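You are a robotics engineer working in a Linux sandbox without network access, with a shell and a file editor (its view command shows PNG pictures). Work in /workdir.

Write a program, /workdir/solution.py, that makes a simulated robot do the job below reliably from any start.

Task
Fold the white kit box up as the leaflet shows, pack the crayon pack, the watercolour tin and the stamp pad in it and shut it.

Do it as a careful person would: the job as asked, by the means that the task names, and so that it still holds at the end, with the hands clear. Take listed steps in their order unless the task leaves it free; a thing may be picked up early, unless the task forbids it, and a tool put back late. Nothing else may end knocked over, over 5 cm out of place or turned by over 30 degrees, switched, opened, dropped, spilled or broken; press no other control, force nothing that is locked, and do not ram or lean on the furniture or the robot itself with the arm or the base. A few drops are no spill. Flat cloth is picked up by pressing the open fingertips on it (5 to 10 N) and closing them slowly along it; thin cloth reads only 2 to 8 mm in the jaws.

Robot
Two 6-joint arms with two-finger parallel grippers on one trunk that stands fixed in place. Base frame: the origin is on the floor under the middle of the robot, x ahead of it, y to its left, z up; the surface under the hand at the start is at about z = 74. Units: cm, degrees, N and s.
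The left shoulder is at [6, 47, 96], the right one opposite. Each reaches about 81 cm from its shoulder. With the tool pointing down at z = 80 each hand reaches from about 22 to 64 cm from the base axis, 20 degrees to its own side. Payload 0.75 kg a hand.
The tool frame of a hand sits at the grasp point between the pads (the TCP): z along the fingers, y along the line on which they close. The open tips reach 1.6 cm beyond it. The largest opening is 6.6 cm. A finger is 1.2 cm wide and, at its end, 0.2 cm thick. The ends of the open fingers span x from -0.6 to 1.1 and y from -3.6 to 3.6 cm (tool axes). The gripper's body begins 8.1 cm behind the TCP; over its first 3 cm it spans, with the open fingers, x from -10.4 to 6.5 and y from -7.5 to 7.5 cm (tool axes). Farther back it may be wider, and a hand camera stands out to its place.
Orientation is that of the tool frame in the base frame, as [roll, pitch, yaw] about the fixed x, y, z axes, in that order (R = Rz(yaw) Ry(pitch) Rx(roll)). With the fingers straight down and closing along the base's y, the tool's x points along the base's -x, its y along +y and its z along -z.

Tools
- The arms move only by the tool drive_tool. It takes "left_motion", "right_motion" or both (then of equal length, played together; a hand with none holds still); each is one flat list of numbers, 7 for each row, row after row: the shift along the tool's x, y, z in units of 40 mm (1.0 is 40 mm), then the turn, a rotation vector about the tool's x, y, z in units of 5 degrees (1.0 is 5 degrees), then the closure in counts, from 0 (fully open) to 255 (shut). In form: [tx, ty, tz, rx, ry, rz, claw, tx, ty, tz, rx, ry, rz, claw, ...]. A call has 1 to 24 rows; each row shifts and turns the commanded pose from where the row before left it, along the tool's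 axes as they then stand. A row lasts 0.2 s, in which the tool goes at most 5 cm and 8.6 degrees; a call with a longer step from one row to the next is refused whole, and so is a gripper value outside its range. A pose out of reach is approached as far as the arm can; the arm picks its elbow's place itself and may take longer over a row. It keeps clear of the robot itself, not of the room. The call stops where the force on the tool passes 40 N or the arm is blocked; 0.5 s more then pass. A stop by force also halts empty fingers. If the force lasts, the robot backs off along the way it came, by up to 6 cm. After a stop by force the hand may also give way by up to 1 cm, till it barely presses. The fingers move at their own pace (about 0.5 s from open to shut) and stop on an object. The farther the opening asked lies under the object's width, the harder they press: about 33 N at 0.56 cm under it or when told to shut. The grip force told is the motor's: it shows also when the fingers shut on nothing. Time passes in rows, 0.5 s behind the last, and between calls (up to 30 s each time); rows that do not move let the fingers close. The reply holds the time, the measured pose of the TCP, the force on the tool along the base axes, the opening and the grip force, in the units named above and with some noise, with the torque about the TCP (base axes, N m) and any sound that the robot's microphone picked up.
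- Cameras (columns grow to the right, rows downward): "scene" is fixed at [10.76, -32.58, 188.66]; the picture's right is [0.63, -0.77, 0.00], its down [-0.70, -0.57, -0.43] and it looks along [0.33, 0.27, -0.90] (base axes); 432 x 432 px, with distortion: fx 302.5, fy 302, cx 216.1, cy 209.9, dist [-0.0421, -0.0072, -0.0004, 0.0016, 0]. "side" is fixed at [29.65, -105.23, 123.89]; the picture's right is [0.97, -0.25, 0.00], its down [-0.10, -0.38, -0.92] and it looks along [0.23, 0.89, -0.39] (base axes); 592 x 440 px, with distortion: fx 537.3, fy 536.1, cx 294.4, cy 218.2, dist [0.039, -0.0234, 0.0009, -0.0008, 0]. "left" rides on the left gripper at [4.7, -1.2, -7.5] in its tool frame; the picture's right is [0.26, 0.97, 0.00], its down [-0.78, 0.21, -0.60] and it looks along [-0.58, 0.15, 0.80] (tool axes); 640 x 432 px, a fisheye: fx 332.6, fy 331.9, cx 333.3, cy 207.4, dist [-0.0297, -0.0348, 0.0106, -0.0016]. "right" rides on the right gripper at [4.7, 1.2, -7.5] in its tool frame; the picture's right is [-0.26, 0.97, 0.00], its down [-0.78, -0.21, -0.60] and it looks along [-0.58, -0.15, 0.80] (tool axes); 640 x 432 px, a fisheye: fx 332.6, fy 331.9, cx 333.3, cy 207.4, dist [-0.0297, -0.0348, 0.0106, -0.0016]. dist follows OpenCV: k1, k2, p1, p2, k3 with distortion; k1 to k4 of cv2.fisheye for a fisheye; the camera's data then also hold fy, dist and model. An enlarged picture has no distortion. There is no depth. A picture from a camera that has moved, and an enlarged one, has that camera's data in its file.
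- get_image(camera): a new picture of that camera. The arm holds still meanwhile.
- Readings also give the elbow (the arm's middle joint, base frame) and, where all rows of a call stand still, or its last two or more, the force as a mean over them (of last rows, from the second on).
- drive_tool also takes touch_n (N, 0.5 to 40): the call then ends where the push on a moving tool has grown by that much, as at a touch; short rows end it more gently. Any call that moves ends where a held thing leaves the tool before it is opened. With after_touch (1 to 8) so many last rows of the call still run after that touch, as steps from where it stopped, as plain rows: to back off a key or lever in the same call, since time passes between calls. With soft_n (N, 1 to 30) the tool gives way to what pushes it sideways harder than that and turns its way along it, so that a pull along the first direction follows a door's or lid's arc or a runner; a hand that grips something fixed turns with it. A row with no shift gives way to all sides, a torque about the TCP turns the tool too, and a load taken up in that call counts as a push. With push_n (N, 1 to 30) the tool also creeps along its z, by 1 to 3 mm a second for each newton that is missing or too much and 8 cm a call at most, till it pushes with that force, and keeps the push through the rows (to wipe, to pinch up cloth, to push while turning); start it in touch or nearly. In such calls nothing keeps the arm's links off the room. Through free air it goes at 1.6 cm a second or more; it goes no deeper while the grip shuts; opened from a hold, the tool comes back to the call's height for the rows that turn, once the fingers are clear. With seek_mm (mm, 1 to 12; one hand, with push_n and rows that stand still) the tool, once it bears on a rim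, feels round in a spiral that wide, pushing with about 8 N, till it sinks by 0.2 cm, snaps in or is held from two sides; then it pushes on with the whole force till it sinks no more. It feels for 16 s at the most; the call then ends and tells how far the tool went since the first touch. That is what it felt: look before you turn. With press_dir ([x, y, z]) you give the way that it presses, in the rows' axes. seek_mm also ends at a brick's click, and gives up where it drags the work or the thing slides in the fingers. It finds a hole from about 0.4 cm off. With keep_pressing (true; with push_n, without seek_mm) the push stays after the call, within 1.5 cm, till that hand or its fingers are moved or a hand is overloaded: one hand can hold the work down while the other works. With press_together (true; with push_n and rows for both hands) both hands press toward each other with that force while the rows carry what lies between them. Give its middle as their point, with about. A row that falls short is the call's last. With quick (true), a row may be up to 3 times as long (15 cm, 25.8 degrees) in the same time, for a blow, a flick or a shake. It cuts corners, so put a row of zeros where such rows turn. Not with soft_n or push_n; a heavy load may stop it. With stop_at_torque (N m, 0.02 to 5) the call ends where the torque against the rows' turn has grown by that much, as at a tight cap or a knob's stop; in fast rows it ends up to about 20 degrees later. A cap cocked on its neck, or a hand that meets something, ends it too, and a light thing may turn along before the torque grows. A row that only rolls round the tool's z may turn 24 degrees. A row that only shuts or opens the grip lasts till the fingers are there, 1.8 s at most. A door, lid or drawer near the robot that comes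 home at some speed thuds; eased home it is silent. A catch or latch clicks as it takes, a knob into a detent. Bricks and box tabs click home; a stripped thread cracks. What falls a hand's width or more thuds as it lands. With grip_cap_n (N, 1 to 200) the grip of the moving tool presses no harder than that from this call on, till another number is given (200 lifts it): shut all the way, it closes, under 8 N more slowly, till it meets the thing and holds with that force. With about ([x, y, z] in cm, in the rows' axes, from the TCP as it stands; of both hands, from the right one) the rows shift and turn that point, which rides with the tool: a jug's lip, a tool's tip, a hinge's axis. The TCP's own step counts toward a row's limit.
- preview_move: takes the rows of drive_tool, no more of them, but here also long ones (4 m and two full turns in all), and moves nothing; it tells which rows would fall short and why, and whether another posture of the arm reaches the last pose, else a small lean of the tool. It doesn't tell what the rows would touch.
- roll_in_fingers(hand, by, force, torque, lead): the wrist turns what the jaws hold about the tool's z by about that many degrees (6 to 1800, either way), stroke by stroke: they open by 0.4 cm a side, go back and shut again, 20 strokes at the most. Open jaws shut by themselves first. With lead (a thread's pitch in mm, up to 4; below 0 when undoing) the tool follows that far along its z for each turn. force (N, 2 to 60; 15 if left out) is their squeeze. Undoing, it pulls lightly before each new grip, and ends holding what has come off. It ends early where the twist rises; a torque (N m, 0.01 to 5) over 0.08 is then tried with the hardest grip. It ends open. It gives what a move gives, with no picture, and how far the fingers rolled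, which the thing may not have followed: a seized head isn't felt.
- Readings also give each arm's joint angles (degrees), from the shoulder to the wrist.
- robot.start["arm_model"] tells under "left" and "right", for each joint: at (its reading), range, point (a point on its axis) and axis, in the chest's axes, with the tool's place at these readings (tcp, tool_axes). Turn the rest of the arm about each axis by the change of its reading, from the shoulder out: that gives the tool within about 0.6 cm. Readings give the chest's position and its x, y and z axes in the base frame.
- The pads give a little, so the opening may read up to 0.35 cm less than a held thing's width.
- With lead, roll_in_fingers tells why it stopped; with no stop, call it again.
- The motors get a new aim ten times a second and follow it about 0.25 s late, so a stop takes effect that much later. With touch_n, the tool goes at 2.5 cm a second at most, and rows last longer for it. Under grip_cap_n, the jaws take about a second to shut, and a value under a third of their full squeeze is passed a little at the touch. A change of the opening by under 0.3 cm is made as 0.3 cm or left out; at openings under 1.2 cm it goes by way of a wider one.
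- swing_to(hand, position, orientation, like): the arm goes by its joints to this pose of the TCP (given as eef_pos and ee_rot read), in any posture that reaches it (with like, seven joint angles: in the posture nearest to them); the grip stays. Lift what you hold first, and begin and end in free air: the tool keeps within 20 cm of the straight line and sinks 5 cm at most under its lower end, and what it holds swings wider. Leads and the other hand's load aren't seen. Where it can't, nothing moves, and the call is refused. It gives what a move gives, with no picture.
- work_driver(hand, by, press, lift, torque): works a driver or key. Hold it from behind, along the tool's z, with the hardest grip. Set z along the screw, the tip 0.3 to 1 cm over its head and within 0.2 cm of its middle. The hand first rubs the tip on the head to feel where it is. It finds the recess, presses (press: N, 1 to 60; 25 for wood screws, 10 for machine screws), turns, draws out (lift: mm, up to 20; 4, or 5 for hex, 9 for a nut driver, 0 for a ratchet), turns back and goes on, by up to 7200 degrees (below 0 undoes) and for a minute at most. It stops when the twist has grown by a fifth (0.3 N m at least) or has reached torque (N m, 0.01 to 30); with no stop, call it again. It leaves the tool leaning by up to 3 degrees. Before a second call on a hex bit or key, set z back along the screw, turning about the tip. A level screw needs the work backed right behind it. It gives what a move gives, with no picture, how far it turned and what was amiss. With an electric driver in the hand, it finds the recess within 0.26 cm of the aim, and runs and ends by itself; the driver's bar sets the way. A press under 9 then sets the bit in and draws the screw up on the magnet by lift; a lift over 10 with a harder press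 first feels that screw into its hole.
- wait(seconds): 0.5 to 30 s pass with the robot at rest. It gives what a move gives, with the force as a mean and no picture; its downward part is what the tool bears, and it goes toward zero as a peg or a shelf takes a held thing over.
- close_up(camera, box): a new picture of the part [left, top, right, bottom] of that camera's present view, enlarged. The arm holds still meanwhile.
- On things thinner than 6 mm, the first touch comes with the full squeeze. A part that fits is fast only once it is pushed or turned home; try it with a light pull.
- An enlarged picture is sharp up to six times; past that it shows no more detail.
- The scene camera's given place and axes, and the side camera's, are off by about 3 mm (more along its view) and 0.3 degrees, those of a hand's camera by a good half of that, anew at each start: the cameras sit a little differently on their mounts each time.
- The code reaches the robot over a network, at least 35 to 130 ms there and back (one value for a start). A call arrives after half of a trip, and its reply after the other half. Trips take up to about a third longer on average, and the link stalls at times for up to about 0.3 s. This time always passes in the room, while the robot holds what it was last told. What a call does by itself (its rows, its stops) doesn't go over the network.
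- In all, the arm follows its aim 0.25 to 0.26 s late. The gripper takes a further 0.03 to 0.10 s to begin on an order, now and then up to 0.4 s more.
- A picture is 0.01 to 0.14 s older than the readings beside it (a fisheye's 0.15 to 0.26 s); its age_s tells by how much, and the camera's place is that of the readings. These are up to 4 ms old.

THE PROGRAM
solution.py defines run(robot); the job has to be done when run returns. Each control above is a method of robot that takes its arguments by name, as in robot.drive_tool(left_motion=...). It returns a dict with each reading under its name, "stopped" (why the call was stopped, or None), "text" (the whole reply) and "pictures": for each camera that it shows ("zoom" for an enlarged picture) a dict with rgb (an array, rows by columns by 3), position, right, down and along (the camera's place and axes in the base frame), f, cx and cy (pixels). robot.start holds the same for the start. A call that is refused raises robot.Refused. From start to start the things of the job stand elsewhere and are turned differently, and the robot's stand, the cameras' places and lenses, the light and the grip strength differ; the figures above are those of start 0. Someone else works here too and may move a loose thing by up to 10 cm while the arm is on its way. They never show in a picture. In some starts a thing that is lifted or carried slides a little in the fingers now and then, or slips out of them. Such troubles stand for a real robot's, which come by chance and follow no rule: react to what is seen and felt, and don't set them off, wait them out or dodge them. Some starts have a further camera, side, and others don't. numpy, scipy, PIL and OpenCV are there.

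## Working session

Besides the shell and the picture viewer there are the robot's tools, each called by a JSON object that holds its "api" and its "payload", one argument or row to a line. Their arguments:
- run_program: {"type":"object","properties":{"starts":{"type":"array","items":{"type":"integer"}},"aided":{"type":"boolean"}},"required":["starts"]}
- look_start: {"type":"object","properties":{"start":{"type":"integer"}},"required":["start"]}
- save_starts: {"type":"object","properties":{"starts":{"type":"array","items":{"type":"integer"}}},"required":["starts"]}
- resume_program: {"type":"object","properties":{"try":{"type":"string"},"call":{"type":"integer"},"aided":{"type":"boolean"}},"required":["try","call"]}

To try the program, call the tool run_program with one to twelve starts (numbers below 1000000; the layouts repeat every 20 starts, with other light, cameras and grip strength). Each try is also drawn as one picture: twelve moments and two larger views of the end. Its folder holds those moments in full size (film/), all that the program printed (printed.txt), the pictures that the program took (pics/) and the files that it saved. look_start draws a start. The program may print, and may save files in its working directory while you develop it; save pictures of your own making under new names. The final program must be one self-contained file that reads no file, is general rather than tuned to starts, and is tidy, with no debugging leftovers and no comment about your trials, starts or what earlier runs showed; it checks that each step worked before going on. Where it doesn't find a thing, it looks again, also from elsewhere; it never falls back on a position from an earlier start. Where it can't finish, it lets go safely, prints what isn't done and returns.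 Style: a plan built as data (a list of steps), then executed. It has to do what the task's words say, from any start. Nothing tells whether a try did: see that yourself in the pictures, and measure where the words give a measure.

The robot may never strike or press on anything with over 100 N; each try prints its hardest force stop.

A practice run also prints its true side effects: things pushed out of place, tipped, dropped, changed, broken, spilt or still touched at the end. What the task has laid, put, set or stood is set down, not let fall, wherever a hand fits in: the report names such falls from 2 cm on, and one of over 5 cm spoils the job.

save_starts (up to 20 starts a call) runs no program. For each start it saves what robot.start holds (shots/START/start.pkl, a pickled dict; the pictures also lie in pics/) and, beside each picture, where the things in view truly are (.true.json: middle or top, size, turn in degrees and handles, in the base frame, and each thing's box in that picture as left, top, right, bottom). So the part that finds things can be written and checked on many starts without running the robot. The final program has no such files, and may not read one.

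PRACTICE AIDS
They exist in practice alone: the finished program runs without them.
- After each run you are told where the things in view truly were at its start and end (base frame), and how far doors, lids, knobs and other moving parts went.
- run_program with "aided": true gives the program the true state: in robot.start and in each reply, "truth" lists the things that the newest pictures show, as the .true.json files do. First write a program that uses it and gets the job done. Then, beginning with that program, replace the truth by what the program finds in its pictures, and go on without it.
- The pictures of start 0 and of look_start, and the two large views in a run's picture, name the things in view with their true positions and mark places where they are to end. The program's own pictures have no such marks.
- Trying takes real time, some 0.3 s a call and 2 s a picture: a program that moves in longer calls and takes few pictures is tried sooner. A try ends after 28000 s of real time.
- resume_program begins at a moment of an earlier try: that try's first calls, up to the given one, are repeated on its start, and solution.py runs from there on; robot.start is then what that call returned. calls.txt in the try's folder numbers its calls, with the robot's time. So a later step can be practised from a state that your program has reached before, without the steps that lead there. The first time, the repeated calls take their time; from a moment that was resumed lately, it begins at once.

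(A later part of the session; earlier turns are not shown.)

{"api": "run_program", "payload": {
  "starts": [3],
  "aided": true
}}

```text
start 3: the program ran to its end; ended at 3 s after 10 calls; force stops 0; side effects: none; picture: runs/002_start3/film.png
truly, at the start (base frame, cm): white kit box middle [42.9, -4.2, 74.1], turned -157.0 degrees; crayon pack middle [36.9, 34.0, 75.4], turned -85.0 degrees; white kit box inside top [43.0, -4.3, 74.3], turned -157.0 degrees; watercolour tin middle [46.1, 34.2, 75.4], turned -90.0 degrees; stamp pad middle [55.3, 34.5, 75.5], turned -84.0 degrees; white kit box right front ear middle [27.7, 1.0, 74.1], turned to -0.0 degrees (shut 90.0, open 0.0); white kit box right side middle [31.8, -8.9, 74.1], turned to 0.0 degrees (shut 90.0, open 0.0); white kit box front wall middle [38.7, 5.8, 74.1], turned to -0.0 degrees (shut 90.0, open 0.0); white kit box wall top middle [37.6, 8.5, 74.1], turned to -0.0 degrees (shut 90.0, open 0.0); white kit box inner wall middle [36.4, 11.2, 74.1], turned to -0.0 degrees (shut 90.0, open 0.0); white kit box right back ear middle [36.0, -18.8, 74.1], turned to 0.0 degrees (shut 90.0, open 0.0); goods board middle [46.1, 34.2, 74.3], turned -88.0 degrees; white kit box back wall middle [47.1, -14.2, 74.1], turned to -0.0 degrees (shut 90.0, open 0.0); white kit box left front ear middle [49.9, 10.4, 74.1], turned to -0.0 degrees (shut 90.0, open 0.0); white kit box left side middle [54.1, 0.5, 74.1], turned to 0.0 degrees (shut 90.0, open 0.0); white kit box right lid wing middle [41.1, -28.2, 74.1], turned to 0.0 degrees (shut 90.0, open 0.0)
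truly, at the end (base frame, cm): white kit box middle [42.9, -4.2, 74.1], turned -157.0 degrees; crayon pack middle [36.9, 34.0, 75.4], turned -85.0 degrees; white kit box inside top [43.0, -4.3, 74.3], turned -157.0 degrees; watercolour tin middle [46.1, 34.2, 75.4], turned -90.0 degrees; stamp pad middle [55.3, 34.5, 75.5], turned -84.0 degrees; white kit box right lid wing middle [41.1, -28.2, 74.1], turned to 0.0 degrees (shut 90.0, open 0.0); goods board middle [46.1, 34.2, 74.3], turned -88.0 degrees; white kit box right back ear middle [36.0, -18.8, 74.1], turned to 0.0 degrees (shut 90.0, open 0.0); white kit box inner wall middle [36.4, 11.2, 74.1], turned to -0.0 degrees (shut 90.0, open 0.0); white kit box wall top middle [37.6, 8.5, 74.1], turned to -0.0 degrees (shut 90.0, open 0.0); white kit box lid middle [51.1, -23.7, 74.1], turned to -0.0 degrees (shut 90.0, open 0.0); white kit box lid flap middle [55.0, -32.7, 74.1], turned to 0.0 degrees (shut 90.0, open 0.0); white kit box front wall middle [38.7, 5.8, 74.1], turned to -0.0 degrees (shut 90.0, open 0.0); white kit box left front ear middle [49.9, 10.4, 74.1], turned to -0.0 degrees (shut 90.0, open 0.0); white kit box right side middle [31.8, -8.9, 74.1], turned to 0.0 degrees (shut 90.0, open 0.0); white kit box back wall middle [47.1, -14.2, 74.1], turned to -0.0 degrees (shut 90.0, open 0.0)
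truly, parts that move: white kit box right front ear turns from 90 (shut) to 0 (open) degrees: -0 at the start, -0 to -0 on the way, -0 at the end; white kit box right side turns from 90 (shut) to 0 (open) degrees: 0 at the start, 0 to 0 on the way, 0 at the end; white kit box front wall turns from 90 (shut) to 0 (open) degrees: -0 at the start, -0 to -0 on the way, -0 at the end; white kit box wall top turns from 90 (shut) to 0 (open) degrees: -0 at the start, -0 to -0 on the way, -0 at the end; white kit box inner wall turns from 90 (shut) to 0 (open) degrees: -0 at the start, -0 to -0 on the way, -0 at the end; white kit box right back ear turns from 90 (shut) to 0 (open) degrees: 0 at the start, 0 to 0 on the way, 0 at the end; white kit box back wall turns from 90 (shut) to 0 (open) degrees: -0 at the start, -0 to -0 on the way, -0 at the end; white kit box left front ear turns from 90 (shut) to 0 (open) degrees: -0 at the start, -0 to -0 on the way, -0 at the end
, 76.2]}, {"name": "white kit box inside", "top": [43.0, -4.3, 74.3], "size": [16.1, 12.6], "yaw": -157.0}, {"name": "watercolour tin", "centre": [46.1, 34.2, 75.4], "size": [11.2, 5.0, 1.7], "yaw": -90.0, "tilt": 0, "foot_top_z": [74.6, 76.3]}, {"name": "stamp pad", "centre": [55.3, 34.5, 75.5], "size": [7.8, 5.2, 1.8], "yaw": -84.0, "tilt": 0, "foot_top_z": [74.6, 76.4]}, {"name": "white kit box right lid wing", "centre": [41.1, -28.2, 74.1], "handles": [[40.1, -30.0, 74.1]], "moves": "turns", "axis": [-0.39, 0.92, 0.0], "pivot": [42.9, -27.1, 74.1], "now": 0.0, "shut_open": [90.0, 0.0]}, {"name": "goods board", "centre": [46.1, 34.2, 74.3], "size": [15.0, 28.0, 0.6], "yaw": -88.0, "tilt": 0, "foot_top_z": [74.0, 74.6]}, {"name": "white kit box right back ear", "centre": [36.0, -18.8, 74.1], "handles":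 [[37.3, -20.7, 74.1]], "moves": "turns", "axis": [-0.92, -0.39, 0.0], "pivot": [34.8, -16.1, 74.1], "now": 0.0, "shut_open": [90.0, 0.0]}, {"name": "white kit box inner wall", "centre": [36.4, 11.2, 74.1], "handles": [[35.7, 12.9, 74.1]], "moves": "turns", "axis": [0.92, 0.39, 0.0], "pivot": [37.5, 8.8, 74.1], "now": -0.0, "shut_open": [90.0, 0.0]}, {"name": "white kit box wall top", "centre": [37.6, 8.5, 74.1], "moves": "turns", "axis": [0.92, 0.39, 0.0], "pivot": [37.7, 8.2, 74.1], "now": -0.0, "shut_open": [90.0, 0.0]}, {"name": "white kit box lid", "centre": [51.1, -23.7, 74.1], "moves": "turns", "axis": [-0.92, -0.39, 0.0], "pivot": [48.2, -16.6, 74.1], "now": -0.0, "shut_open": [90.0, 0.0]}, {"name": "white kit box lid flap", "centre": [55.0, -32.7, 74.1], "handles": [[55.5, -34.1, 74.1]], "moves": "turns", "axis": [-0.92, -0.39, 0.0], "pivot": [54.1, -30.7, 74.1], "now": 0.0, "shut_open": [90.0, 0.0]}, {"name": "white kit box front wall", "centre": [38.7, 5.8, 74.1], "moves": "turns", "axis": [0.92, 0.39, 0.0], "pivot": [39.8, 3.3, 74.1], "now": -0.0, "shut_open": [90.0, 0.0]}, {"name": "white kit box left front ear", "centre": [49.9, 10.4, 74.1], "handles": [[48.0, 12.1, 74.1]], "moves": "turns", "axis": [0.92, 0.39, 0.0], "pivot": [51.1, 7.7, 74.1], "now": -0.0, "shut_open": [90.0, 0.0]}, {"name": "white kit box right side", "centre": [31.8, -8.9, 74.1], "moves": "turns", "axis": [-0.39, 0.92, 0.0], "pivot": [34.3, -7.8, 74.1], "now": 0.0, "shut_open": [90.0, 0.0]}, {"name": "white kit box back wall", "centre": [47.1, -14.2, 74.1], "moves": "turns", "axis": [-0.92, -0.39, 0.0], "pivot": [46.1, -11.7, 74.1], "now": -0.0, "shut_open": [90.0, 0.0]}]
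```

```bash
cd /workdir; ls -R runs/002_start3; cat runs/002_start3/calls.txt; head -c 600 runs/002_start3/printed.txt; grep -n -A25 "^t: " runs/002_start3/printed.txt | head -60 | cut -c1-400
```

```text
runs/002_start3:
calls.txt
film
film.png
pics
printed.txt
solution.py

runs/002_start3/film:
00_0s.png
01_0s.png
02_0s.png
03_3s.png
04_3s.png
05_3s.png
06_3s.png
07_3s.png
08_3s.png
09_3s.png
10_3s.png
11_3s.png

runs/002_start3/pics:
000_left.json
000_left.png
000_right.json
000_right.png
000_scene.json
000_scene.png
000_side.json
000_side.png
002_zoom.json
002_zoom.png
003_zoom.json
003_zoom.png
004_zoom.json
004_zoom.png
005_zoom.json
005_zoom.png
006_zoom.json
006_zoom.png
007_zoom.json
007_zoom.png
008_zoom.json
008_zoom.png
009_zoom.json
009_zoom.png
010_scene.json
010_scene.png
1 2.4 s drive_tool
2 2.4 s close_up
3 2.5 s close_up
4 2.5 s close_up
5 2.6 s close_up
6 2.6 s close_up
7 2.7 s close_up
8 2.7 s close_up
9 2.8 s close_up
10 2.8 s get_image
/workdir/runs/002_start3 ['.link', 'solution.py', 'printed.txt', 'pics'] True
['Refused', 'start']
[
{
"name": "white kit box",
"centre": [
42.9,
-4.2,
74.1
],
"size": [
18.8,
16.3,
0.3
],
"yaw": -157.0,
"tilt": 0,
"foot_top_z": [
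74.0,
74.3
]
},
{
"name": "crayon pack",
"centre": [
36.9,
34.0,
75.4
],
"size": [
9.6,
5.2,
1.6
],
"yaw": -85.0,
"tilt": 0,
"foot_top_z": [
74.6,
76.2
]
},
{
"name": "white kit box inside",
"top": [
43.0,
-4.3,
74.3
],
"size": [
16.1,
12.6
],
"yaw": -157.0
},
{
"name": "watercolour tin",
"centre": [
46.1,
34.2,
75.4
],
"size": [
11.2,
5.0,
1.7
],
"yaw": -90.0,
"tilt388:t: 2.4
389-left_eef_pos: [34.26, 30.09, 101.48]
390-left_ee_rot: [179.7, -0.5, 179.9]
391-left_force: [0.5, -0.2, 1.3]
392-left_moment: [0.05, 0.17, -0.02]
393-left_width: 6.6
394-left_finger_force: 0.0
395-left_joint angles: [30.9, -4.5, 0.0, 104.0, 0.0, 81.2, 30.8]
396-left_elbow: [9.11, 45.18, 126.4]
397-right_eef_pos: [28.94, -37.17, 97.91]
398-right_ee_rot: [179.9, -0.7, -179.9]
399-right_force: [6.2, 3.6, 0.6]
400-right_moment: [0.11, -0.21, 0.01]
401-right_width: 6.6
402-right_finger_force: 0.1
403-right_joint angles: [22.9, -18.0, 0.0, 124.4, 0.4, 74.3, 22.7]
404-right_elbow: [2.7, -48.4, 126.4]
405-right joints allow a turn about the tool's z of: [150.0, -190.0]
406-chest position: [0.01, -0.02, 96.0]
407-chest axes: [[1.0, 0.0, 0.0], [0.0, 1.0, 0.0], [0.0, 0.0, 1.0]]
408-dict_keys(['stopped', 'text', 't', 'left_eef_pos', 'left_ee_rot', 'left_force', 'left_moment', 'left_width', 'left_finger_force', 'left_joint angles', 'left_elbow', 'right_eef_pos', 'right_ee_rot', 'right_force', 'right_moment', 'right_width', 'right_finger_force', 'right_joint angles', 'right_elbow', "right joints allow a turn about the tool's z of", 'chest position', 'chest axes', 'truth', '
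409-2.72 times; it has an f, cx and cy of its own
410-{'position': array([ 10.1 ,  -8.54, 189.8 ]), 'right': array([ 0.0424, -0.9991,  0.    ]), 'down': array([-0.9566, -0.0406, -0.2886]), 'along': array([ 0.2883,  0.0122, -0.9574]), 'f': 958.9, 'cx': -105.9, 'cy': 499.2, 'age_s': 0.082, 'rgb': (432, 432, 3)}
411-5.67 times; it has an f, cx and cy of its own
412-{'position': array([ 10.1 ,  -8.54, 189.8 ]), 'right': array([ 0.0424, -0.9991,  0.    ]), 'down': array([-0.9566, -0.0406, -0.2886]), 'along': array([ 0.2883,  0.0122, -0.9574]), 'f': 2002.4, 'cx': -249.9, 'cy': 917.4, 'age_s': 0.056, 'rgb': (432, 432, 3)}
413-5.60 times; it has an f, cx and cy of its own
```

```bash
cd /workdir; python3 -c "
from PIL import Image
import numpy as np
ims=[np.array(Image.open(f'runs/002_start3/pics/00{i}_zoom.png')) for i in range(2,10)]
Image.fromarray(np.vstack([np.hstack(ims[1:4]),np.hstack(ims[4:7])])).resize((1944,1296),Image.LANCZOS).save('tmp/a.png')
Image.fromarray(np.hstack([ims[0],ims[7]])).resize((1728,864),Image.LANCZOS).save('tmp/b.png')
"
```

```text
(no output)
```

View /workdir/tmp/a.png

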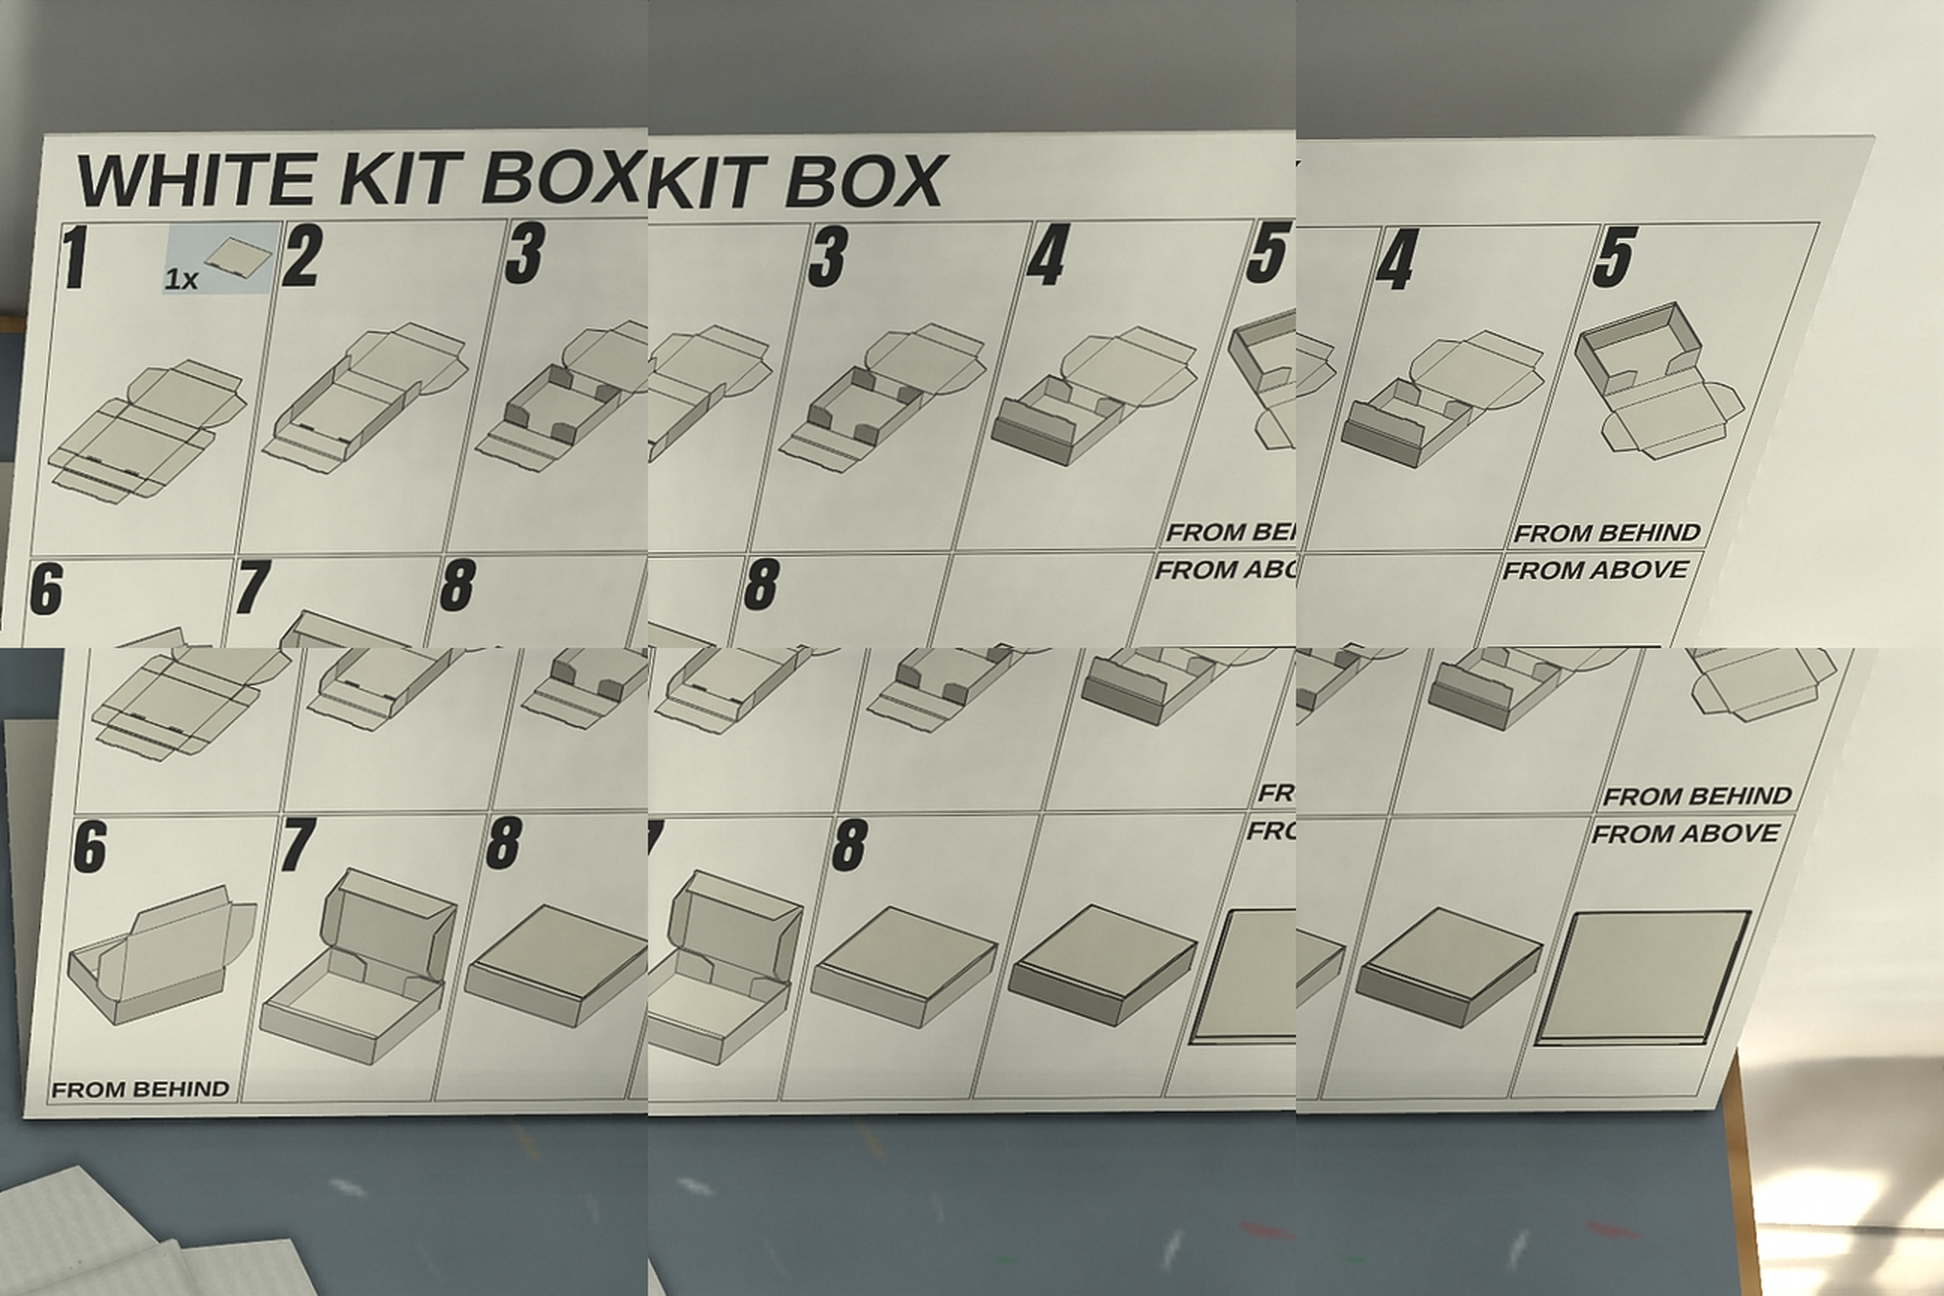

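View /workdir/tmp/b.png

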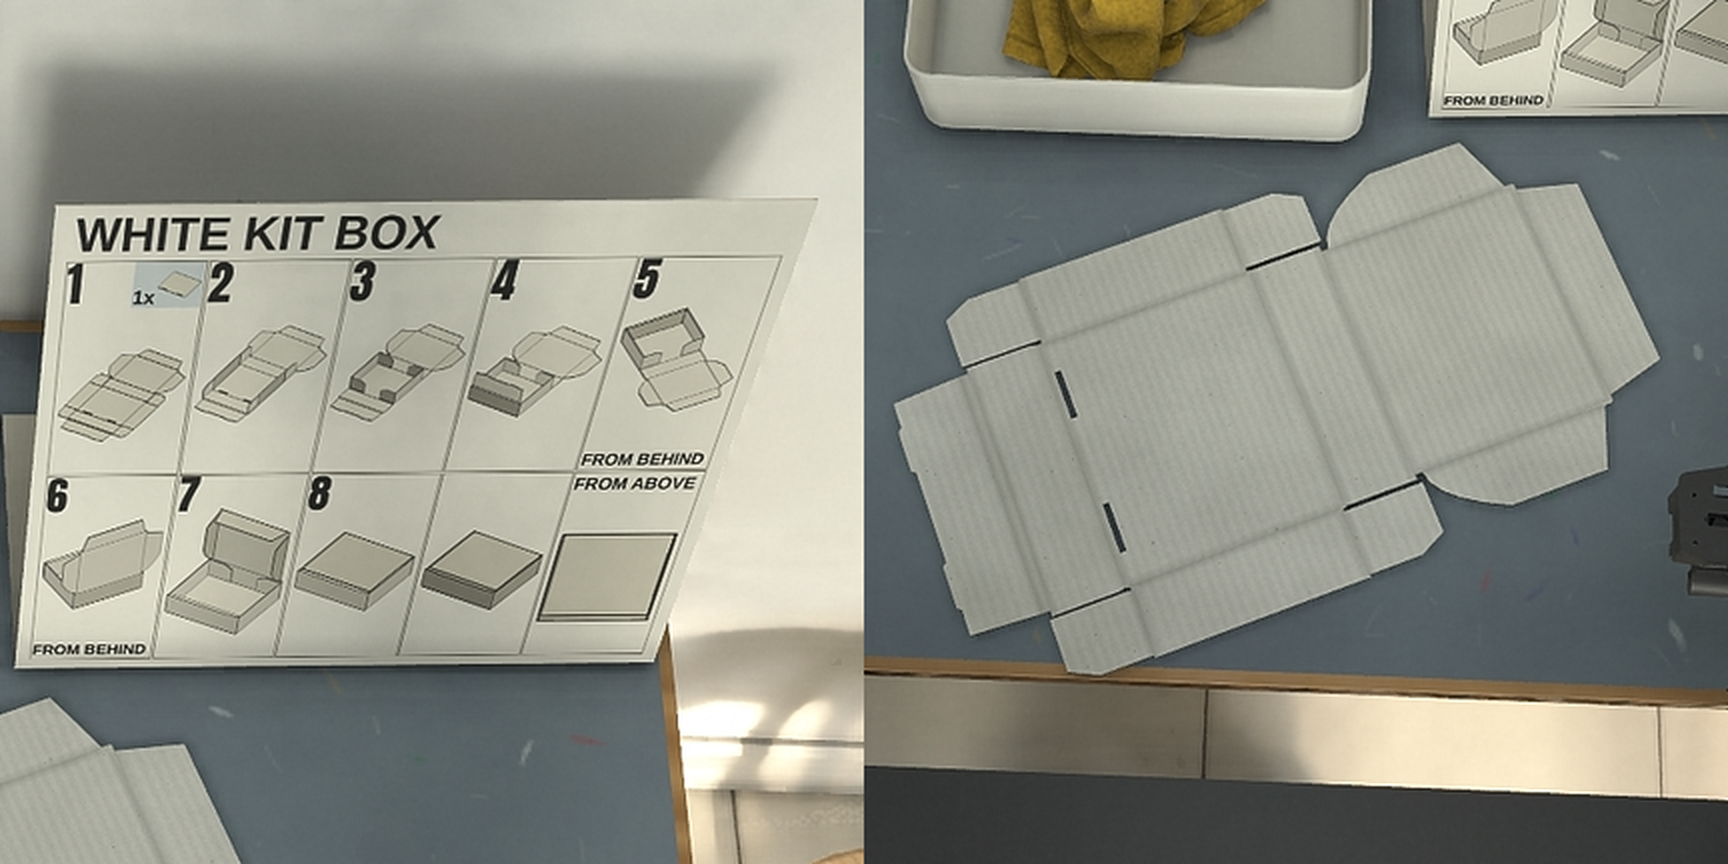

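```bash
cd /workdir; python3 - <<'E'
import json,glob,numpy as np,collections
acc=collections.defaultdict(lambda: collections.defaultdict(list))
for s in range(20):
    th={}
    for f in glob.glob(f'/workdir/shots/{s}/pics/*.true.json'):
        for t in json.load(open(f))['things']: th[t['name']]=t
    b=th['white kit box']; c=np.array(b['centre'][:2])
    a=np.radians(b['yaw']+180)
    if 'white kit box right side' in th and 'white kit box left side' in th:
        d=np.array(th['white kit box left side']['centre'][:2])-np.array(th['white kit box right side']['centre'][:2]); a=np.arctan2(d[1],d[0])
    R=np.array([[np.cos(a),-np.sin(a)],[np.sin(a),np.cos(a)]])
    for n,t in th.items():
        if n.startswith('white kit box '):
            for k in ['centre','pivot','top']:
                if k in t: acc[n][k].append((np.array(t[k][:2])-c)@R)
            if 'handles' in t: acc[n]['h'].append((np.array(t['handles'][0][:2])-c)@R)
            if 'axis' in t: acc[n]['ax'].append(np.array(t['axis'][:2])@R)
for n,d in acc.items():
    print(n[14:],{k:(np.round(np.mean(v,0),2).tolist(),len(v)) for k,v in d.items()})
E
python3 - <<'E'
import json,numpy as np,cv2
from PIL import Image
p='/workdir/runs/002_start3/pics/009_zoom'
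c=json.load(open(p+'.json')); im=np.array(Image.open(p+'.png'))
a=np.radians(23); ctr=np.array([42.9,-4.2])
S=26
vs=np.arange(22,-38,-1/S); us=np.arange(18,-18,-1/S)
V,U=np.meshgrid(vs,us)
P=np.stack([ctr[0]+U*np.cos(a)-V*np.sin(a),ctr[1]+U*np.sin(a)+V*np.cos(a),np.full_like(U,74.3)],-1)-np.array(c['position'])
z=P@np.array(c['along']);x=P@np.array(c['right'])/z*c['f']+c['cx'];y=P@np.array(c['down'])/z*c['f']+c['cy']
o=cv2.remap(im,x.astype('f4'),y.astype('f4'),cv2.INTER_CUBIC)
for v in range(20,-38,-5):
    X=int((22-v)*S); cv2.line(o,(X,0),(X,12),(255,0,0),1); cv2.putText(o,str(v),(X,25),0,0.5,(255,0,0),1)
for u in range(15,-18,-5):
    Y=int((18-u)*S); cv2.line(o,(0,Y),(12,Y),(255,0,0),1); cv2.putText(o,str(u),(14,Y),0,0.5,(255,0,0),1)
Image.fromarray(o).save('/workdir/tmp/a.png')
E
```

```text
inside {'top': ([-0.01, -0.17], 20)}
right side {'centre': ([-12.06, 0.0], 20), 'pivot': ([-9.4, -0.0], 20), 'ax': ([-0.0, 1.0], 20)}
right front ear {'centre': ([-12.05, 10.75], 20), 'pivot': ([-12.12, 7.82], 20), 'h': ([-11.63, 13.02], 20), 'ax': ([1.0, 0.0], 20)}
right back ear {'centre': ([-12.04, -10.76], 20), 'pivot': ([-12.13, -7.82], 20), 'h': ([-11.63, -13.04], 20), 'ax': ([-1.0, -0.0], 20)}
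front wall {'centre': ([-0.01, 10.83], 20), 'pivot': ([0.01, 8.15], 20), 'ax': ([1.0, 0.0], 20)}
wall top {'centre': ([0.0, 13.8], 20), 'pivot': ([-0.01, 13.46], 20), 'ax': ([1.0, 0.0], 20)}
inner wall {'centre': ([-0.01, 16.74], 19), 'pivot': ([0.01, 14.12], 19), 'h': ([0.0, 18.56], 19), 'ax': ([1.0, 0.0], 19)}
back wall {'centre': ([0.01, -10.83], 20), 'pivot': ([0.0, -8.17], 20), 'ax': ([-1.0, -0.0], 20)}
right lid wing {'centre': ([-11.0, -21.47], 17), 'pivot': ([-8.95, -21.15], 17), 'h': ([-12.66, -22.72], 17), 'ax': ([0.0, 1.0], 17)}
left side {'centre': ([12.07, -0.01], 18), 'pivot': ([9.4, 0.0], 18), 'ax': ([0.0, -1.0], 18)}
left front ear {'centre': ([12.04, 10.76], 7), 'pivot': ([12.12, 7.82], 7), 'h': ([10.97, 13.04], 7), 'ax': ([1.0, -0.0], 7)}
lid {'centre': ([-0.0, -21.14], 14), 'pivot': ([0.0, -13.47], 14), 'ax': ([-1.0, -0.0], 14)}
left back ear {'centre': ([12.04, -10.78], 9), 'pivot': ([12.1, -7.84], 9), 'h': ([10.96, -13.04], 9), 'ax': ([-1.0, 0.0], 9)}
```

View /workdir/tmp/a.png

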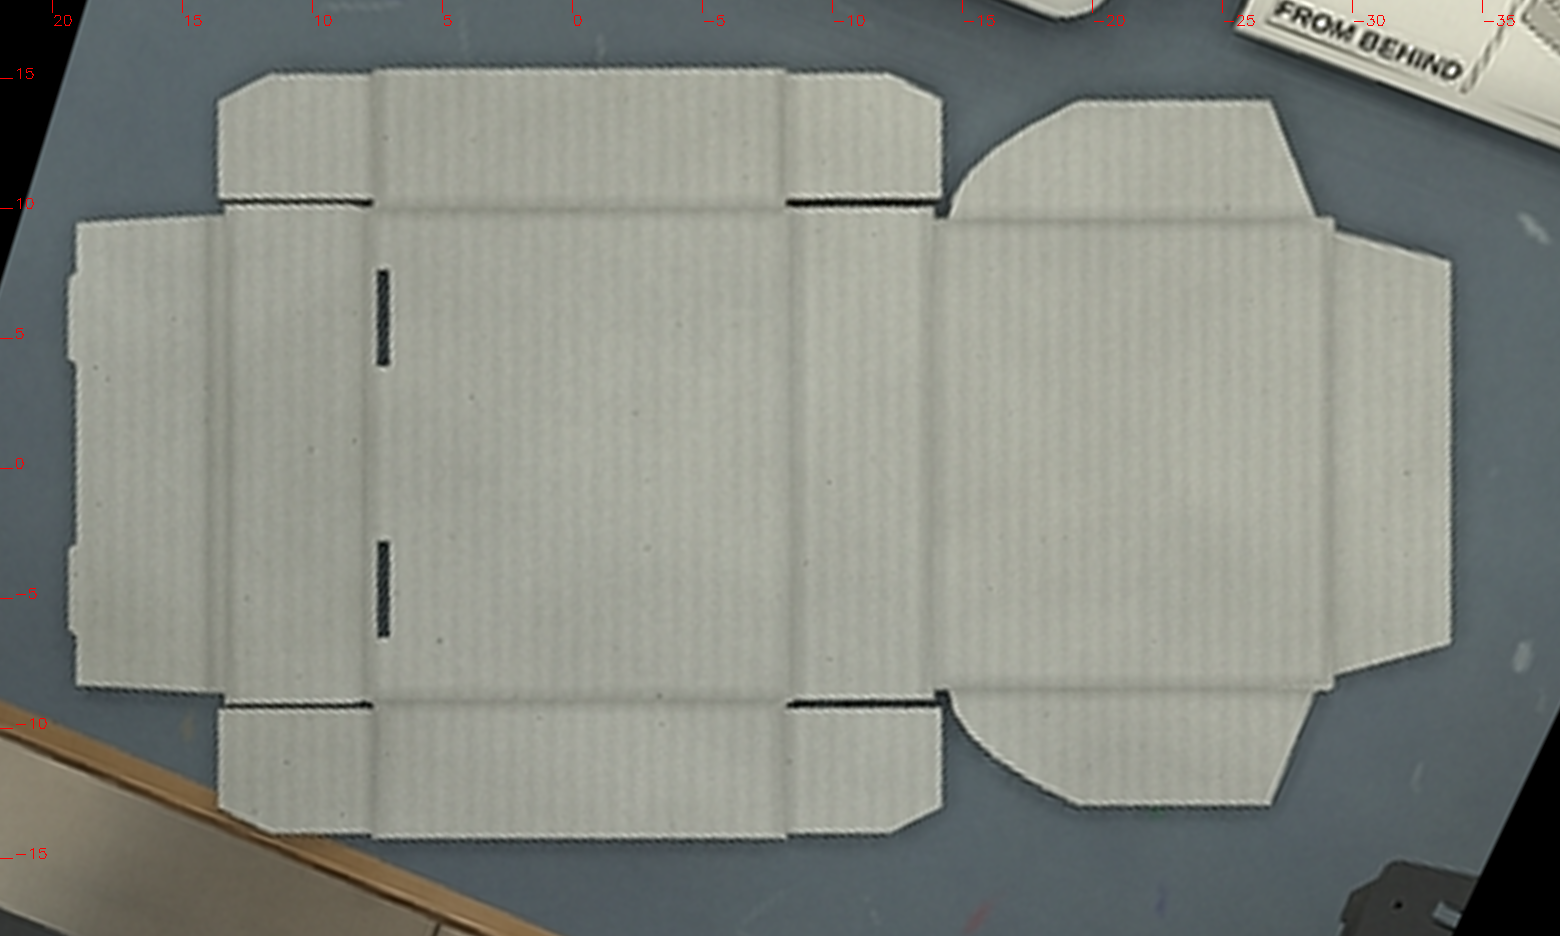

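```bash
cd /workdir; which gcc g++ cc clang; python3 --version; python3 -c "import matplotlib" ; python3 -c "import numba"
mkdir -p dev; cat > dev/lib0.py <<'E'
import numpy as np
from scipy.spatial.transform import Rotation as Rot
def rpy(r): return Rot.from_euler('xyz',r,degrees=True).as_matrix()
def meas(r,h): return np.array(r[h+'_eef_pos']),rpy(r[h+'_ee_rot'])
def rows_between(p0,R0,p1,R1,g,v=4.0,w=7.5,n=None):
    rv=Rot.from_matrix(R0.T@R1).as_rotvec()
    if n is None: n=max(1,int(np.ceil(max(np.linalg.norm(p1-p0)/v,np.degrees(np.linalg.norm(rv))/w))))
    out=[];R=R0
    for i in range(n):
        out.append(list(R.T@(p1-p0)/n/4)+list(np.degrees(rv)/n/5)+[g])
        R=R@Rot.from_rotvec(rv/n).as_matrix()
    return out
def flat(rows): return [float(x) for r in rows for x in r]
def project(c,P):
    d=np.array(P,float)-np.array(c['position'])
    x=d@np.array(c['right']);y=d@np.array(c['down']);z=d@np.array(c['along'])
    return np.stack([x/z*c['f']+c['cx'],y/z*c['f']+c['cy']],-1)
def zoom(robot,cam,c,P,half):
    q=project(c,P); z=(np.array(P)-c['position'])@c['along']; h=half*c['f']/z
    H,W=c['rgb'].shape[:2]; hw=h*W/H
    return robot.close_up(camera=cam,box=[int(max(0,q[0]-hw)),int(max(0,q[1]-h)),int(min(W,q[0]+hw)),int(min(H,q[1]+h))])
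E
cat > solution.py <<'E'
import sys; sys.path.insert(0,'/workdir/dev')
from lib0 import *
def run(robot):
    r=robot.start; side=r['pictures']['side']
    def show(r,h='right'): print(r['t'],r[h+'_eef_pos'],r[h+'_ee_rot'],r[h+'_force'],r[h+'_width'],r['stopped'],list(r.get('pictures',{})))
    p,R=meas(r,'right'); show(r)
    D=np.diag([-1.,1,-1])
    def go(p1,R1,g):
        nonlocal p,R
        rows=rows_between(p,R,np.array(p1,float),R1,g)
        r=robot.drive_tool(right_motion=flat(rows)); p,R=np.array(p1,float),R1; print('cmd',p1); show(r); return r
    go([45,-40,84],D,0)
    for i in range(3): show(robot.drive_tool(right_motion=[0,0,0,0,0,0,0]))
    print(robot.preview_move(right_motion=[0,0,0.1,0,0,0,0]))
    zoom(robot,'side',side,[45,-40,92],14)
    robot.get_image(camera='right')
    go([45,-40,84],Rot.from_euler('z',90,degrees=True).as_matrix()@D,0)
    zoom(robot,'side',side,[45,-40,92],14)
    zoom(robot,'side',side,[45,-40,86],5)
    r=go([45,-40,84],R,255)
    zoom(robot,'side',side,[45,-40,86],5)
    robot.get_image(camera='right')
    go([45,-40,84],D,255)
    zoom(robot,'side',side,[45,-40,86],5)
    for i in range(6): go([45,-40,84-0.3*(i+1)],D,255)
    for i in range(6): go([45+0.3*(i+1),-40,82.2],D,255)
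    for i in range(6): go([46.8,-40+0.3*(i+1),82.2],D,255)
    r=robot.drive_tool(right_motion=[0,0,0.125,0,0,0,255]*24,touch_n=4); show(r); print(r['text'])
    zoom(robot,'side',side,[46.8,-38,77],5)
    for i in range(3): show(robot.drive_tool(right_motion=[0,0,0,0,0,0,255]))
    for i in range(5): show(robot.drive_tool(right_motion=[0,0,0.05,0,0,0,255]))
    for i in range(8): show(robot.drive_tool(right_motion=[0,0,-0.05,0,0,0,255]))
    show(robot.drive_tool(right_motion=[0,0,-1,0,0,0,255]))
E
```

```text
Python 3.13.15which: no gcc in (/usr/local/sbin:/usr/local/bin:/usr/sbin:/usr/bin:/sbin:/bin)
which: no g++ in (/usr/local/sbin:/usr/local/bin:/usr/sbin:/usr/bin:/sbin:/bin)
which: no cc in (/usr/local/sbin:/usr/local/bin:/usr/sbin:/usr/bin:/sbin:/bin)
which: no clang in (/usr/local/sbin:/usr/local/bin:/usr/sbin:/usr/bin:/sbin:/bin)
Traceback (most recent call last):
  File "<string>", line 1, in <module>
    import matplotlib
ModuleNotFoundError: No module named 'matplotlib'
Traceback (most recent call last):
  File "<string>", line 1, in <module>
    import numba
ModuleNotFoundError: No module named 'numba'
```

{"api": "run_program", "payload": {
  "starts": [0]
}}

```text
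start 0: the program ran to its end; ended at 44 s after 52 calls; force stops 0; side effects: none; picture: runs/003_start0/film.png
truly, at the start (base frame, cm): white kit box middle [45.8, -2.5, 74.1], turned -174.0 degrees; crayon pack middle [33.3, 37.1, 75.4], turned -103.0 degrees; white kit box inside top [45.8, -2.6, 74.3], turned -174.0 degrees; watercolour tin middle [42.1, 34.5, 75.4], turned -108.0 degrees; stamp pad middle [50.9, 32.0, 75.5], turned -102.0 degrees; white kit box right side middle [33.8, -3.7, 74.1], turned to 0.0 degrees (shut 90.0, open 0.0); white kit box right front ear middle [32.7, 7.1, 74.1], turned to -0.0 degrees (shut 90.0, open 0.0); white kit box right back ear middle [34.8, -14.4, 74.1], turned to 0.0 degrees (shut 90.0, open 0.0); white kit box front wall middle [44.7, 8.3, 74.1], turned to -0.0 degrees (shut 90.0, open 0.0); white kit box wall top middle [44.4, 11.3, 74.1], turned to -0.0 degrees (shut 90.0, open 0.0); white kit box inner wall middle [44.1, 14.2, 74.1], turned to -0.0 degrees (shut 90.0, open 0.0); white kit box back wall middle [46.8, -13.2, 74.1], turned to -0.0 degrees (shut 90.0, open 0.0); goods board middle [42.1, 34.5, 74.3], turned -106.0 degrees; white kit box right lid wing middle [36.9, -24.9, 74.1], turned to 0.0 degrees (shut 90.0, open 0.0); white kit box left side middle [57.8, -1.3, 74.1], turned to 0.0 degrees (shut 90.0, open 0.0); white kit box left front ear middle [56.7, 9.4, 74.1], turned to -0.0 degrees (shut 90.0, open 0.0)
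truly, at the end (base frame, cm): white kit box middle [45.8, -2.5, 74.1], turned -174.0 degrees; crayon pack middle [33.3, 37.1, 75.4], turned -103.0 degrees; white kit box inside top [45.8, -2.6, 74.3], turned -174.0 degrees; watercolour tin middle [42.1, 34.5, 75.4], turned -108.0 degrees; stamp pad middle [50.9, 32.0, 75.5], turned -102.0 degrees; white kit box lid flap middle [48.8, -33.3, 74.1], turned to 0.0 degrees (shut 90.0, open 0.0); white kit box lid middle [47.9, -23.5, 74.1], turned to -0.0 degrees (shut 90.0, open 0.0); white kit box right lid wing middle [36.9, -24.9, 74.1], turned to 0.0 degrees (shut 90.0, open 0.0); white kit box left lid wing middle [58.8, -22.7, 74.1], turned to 0.0 degrees (shut 90.0, open 0.0); white kit box back wall middle [46.8, -13.2, 74.1], turned to -0.0 degrees (shut 90.0, open 0.0); white kit box right back ear middle [34.8, -14.4, 74.1], turned to 0.0 degrees (shut 90.0, open 0.0); white kit box left back ear middle [58.8, -12.0, 74.1], turned to 0.0 degrees (shut 90.0, open 0.0); goods board middle [42.1, 34.5, 74.3], turned -106.0 degrees; kit box leaflet middle [80.2, -40.4, 87.3], turned -90.0 degrees; white kit box right side middle [33.8, -3.7, 74.1], turned to 0.0 degrees (shut 90.0, open 0.0); white kit box left side middle [57.8, -1.3, 74.1], turned to 0.0 degrees (shut 90.0, open 0.0)
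truly, parts that move: white kit box right side turns from 90 (shut) to 0 (open) degrees: 0 at the start, 0 to 0 on the way, 0 at the end; white kit box right front ear turns from 90 (shut) to 0 (open) degrees: -0 at the start, -0 to -0 on the way, -0 at the end; white kit box right back ear turns from 90 (shut) to 0 (open) degrees: 0 at the start, 0 to 0 on the way, 0 at the end; white kit box front wall turns from 90 (shut) to 0 (open) degrees: -0 at the start, -0 to -0 on the way, -0 at the end; white kit box wall top turns from 90 (shut) to 0 (open) degrees: -0 at the start, -0 to -0 on the way, -0 at the end; white kit box inner wall turns from 90 (shut) to 0 (open) degrees: -0 at the start, -0 to -0 on the way, -0 at the end; white kit box back wall turns from 90 (shut) to 0 (open) degrees: -0 at the start, -0 to -0 on the way, -0 at the end; white kit box right lid wing turns from 90 (shut) to 0 (open) degrees: 0 at the start, 0 to 0 on the way, 0 at the end
-7.5, -2.0, 1.3] 0.0 None []
30.9 [47.01, -37.67, 75.64] [178.9, 0.3, -179.8] [-1.2, -0.4, 2.5] 0.0 stopped in row 16 (right hand): the force on the tool changed by as much as was asked; the commanded pose now lies on the row's line, as far along as the tool got []
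t: 30.9
left_eef_pos: [32.21, 35.41, 105.79]
left_ee_rot: [179.5, -0.6, 179.8]
left_force: [0.4, 0.2, 0.7]
left_moment: [-0.05, -0.03, -0.02]
left_width: 6.6
left_finger_force: 0.1
left_joint angles: [24.0, -13.3, 0.0, 104.8, -0.2, 89.2, 23.7]
left_elbow: [4.99, 47.39, 126.6]
right_eef_pos: [47.01, -37.67, 75.64]
right_ee_rot: [178.9, 0.3, -179.8]
right_force: [-1.2, -0.4, 2.5]
right_moment: [0.0, -0.15, 0.05]
right_width: 0.0
right_finger_force: 25.5
right_joint angles: [12.3, 33.6, 0.0, 103.9, 1.6, 42.0, 10.9]
right_elbow: [27.12, -42.39, 117.71]
right joints allow a turn about the tool's z of: [160.0, -180.0]
chest position: [-0.01, 0.03, 96.0]
chest axes: [[1.0, 0.0, 0.0001], [0.0, 1.0, -0.0001], [-0.0001, 0.0001, 1.0]]
stopped in row 16 (right hand): the force on the tool changed by as much as was asked; the commanded pose now lies on the row's line, as far along as the tool got
31.8 [47.0, -37.67, 75.64] [178.9, 0.3, -179.8] [-2.1, -0.7, 1.2] 0.0 None []
32.6 [47.0, -37.66, 75.64] [178.9, 0.3, -179.8] [-1.0, -0.4, 0.2] 0.0 None []
33.4 [47.0, -37.66, 75.65] [178.9, 0.3, -179.8] [-1.0, -0.9, 0.5] 0.0 None []
34.1 [47.01, -37.66, 75.65] [178.9, 0.3, -179.8] [-2.6, -0.7, 0.9] 0.0 None []
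34.9 [47.06, -37.65, 75.65] [178.8, 0.5, -179.8] [-3.8, -0.9, 3.9] 0.0 None []
35.7 [47.07, -37.64, 75.62] [178.8, 0.5, -179.8] [-4.1, -1.8, 8.4] 0.0 None []
36.5 [47.07, -37.64, 75.61] [178.8, 0.6, -179.8] [-6.1, -2.3, 12.5] 0.0 None []
37.2 [47.08, -37.64, 75.6] [178.8, 0.6, -179.8] [-8.0, -3.0, 16.5] 0.0 None []
38.0 [47.08, -37.65, 75.6] [178.8, 0.6, -179.8] [-7.7, -2.3, 15.6] 0.0 None []
38.8 [47.08, -37.65, 75.6] [178.8, 0.6, -179.8] [-6.7, -1.0, 13.2] 0.0 None []
39.6 [47.07, -37.65, 75.61] [178.8, 0.6, -179.8] [-4.6, -0.3, 9.5] 0.0 None []
40.4 [47.07, -37.64, 75.61] [178.8, 0.6, -179.8] [0.9, 2.3, 6.7] 0.0 None []
41.1 [47.06, -37.64, 75.62] [178.8, 0.5, -179.8] [-0.5, 0.7, 1.3] 0.0 None []
41.9 [46.95, -37.68, 75.64] [178.9, 0.2, -179.8] [-0.1, 0.2, -2.0] 0.0 None []
42.7 [46.85, -37.69, 75.64] [178.9, -0.1, -179.8] [1.4, 0.7, -1.5] 0.0 None []
43.5 [46.81, -37.7, 75.65] [179.0, -0.2, -179.8] [1.3, 0.9, -2.5] 0.0 None []
44.2 [46.4, -37.84, 79.01] [179.1, -1.2, -179.8] [-1.0, 0.2, -4.5] 0.0 None []
```

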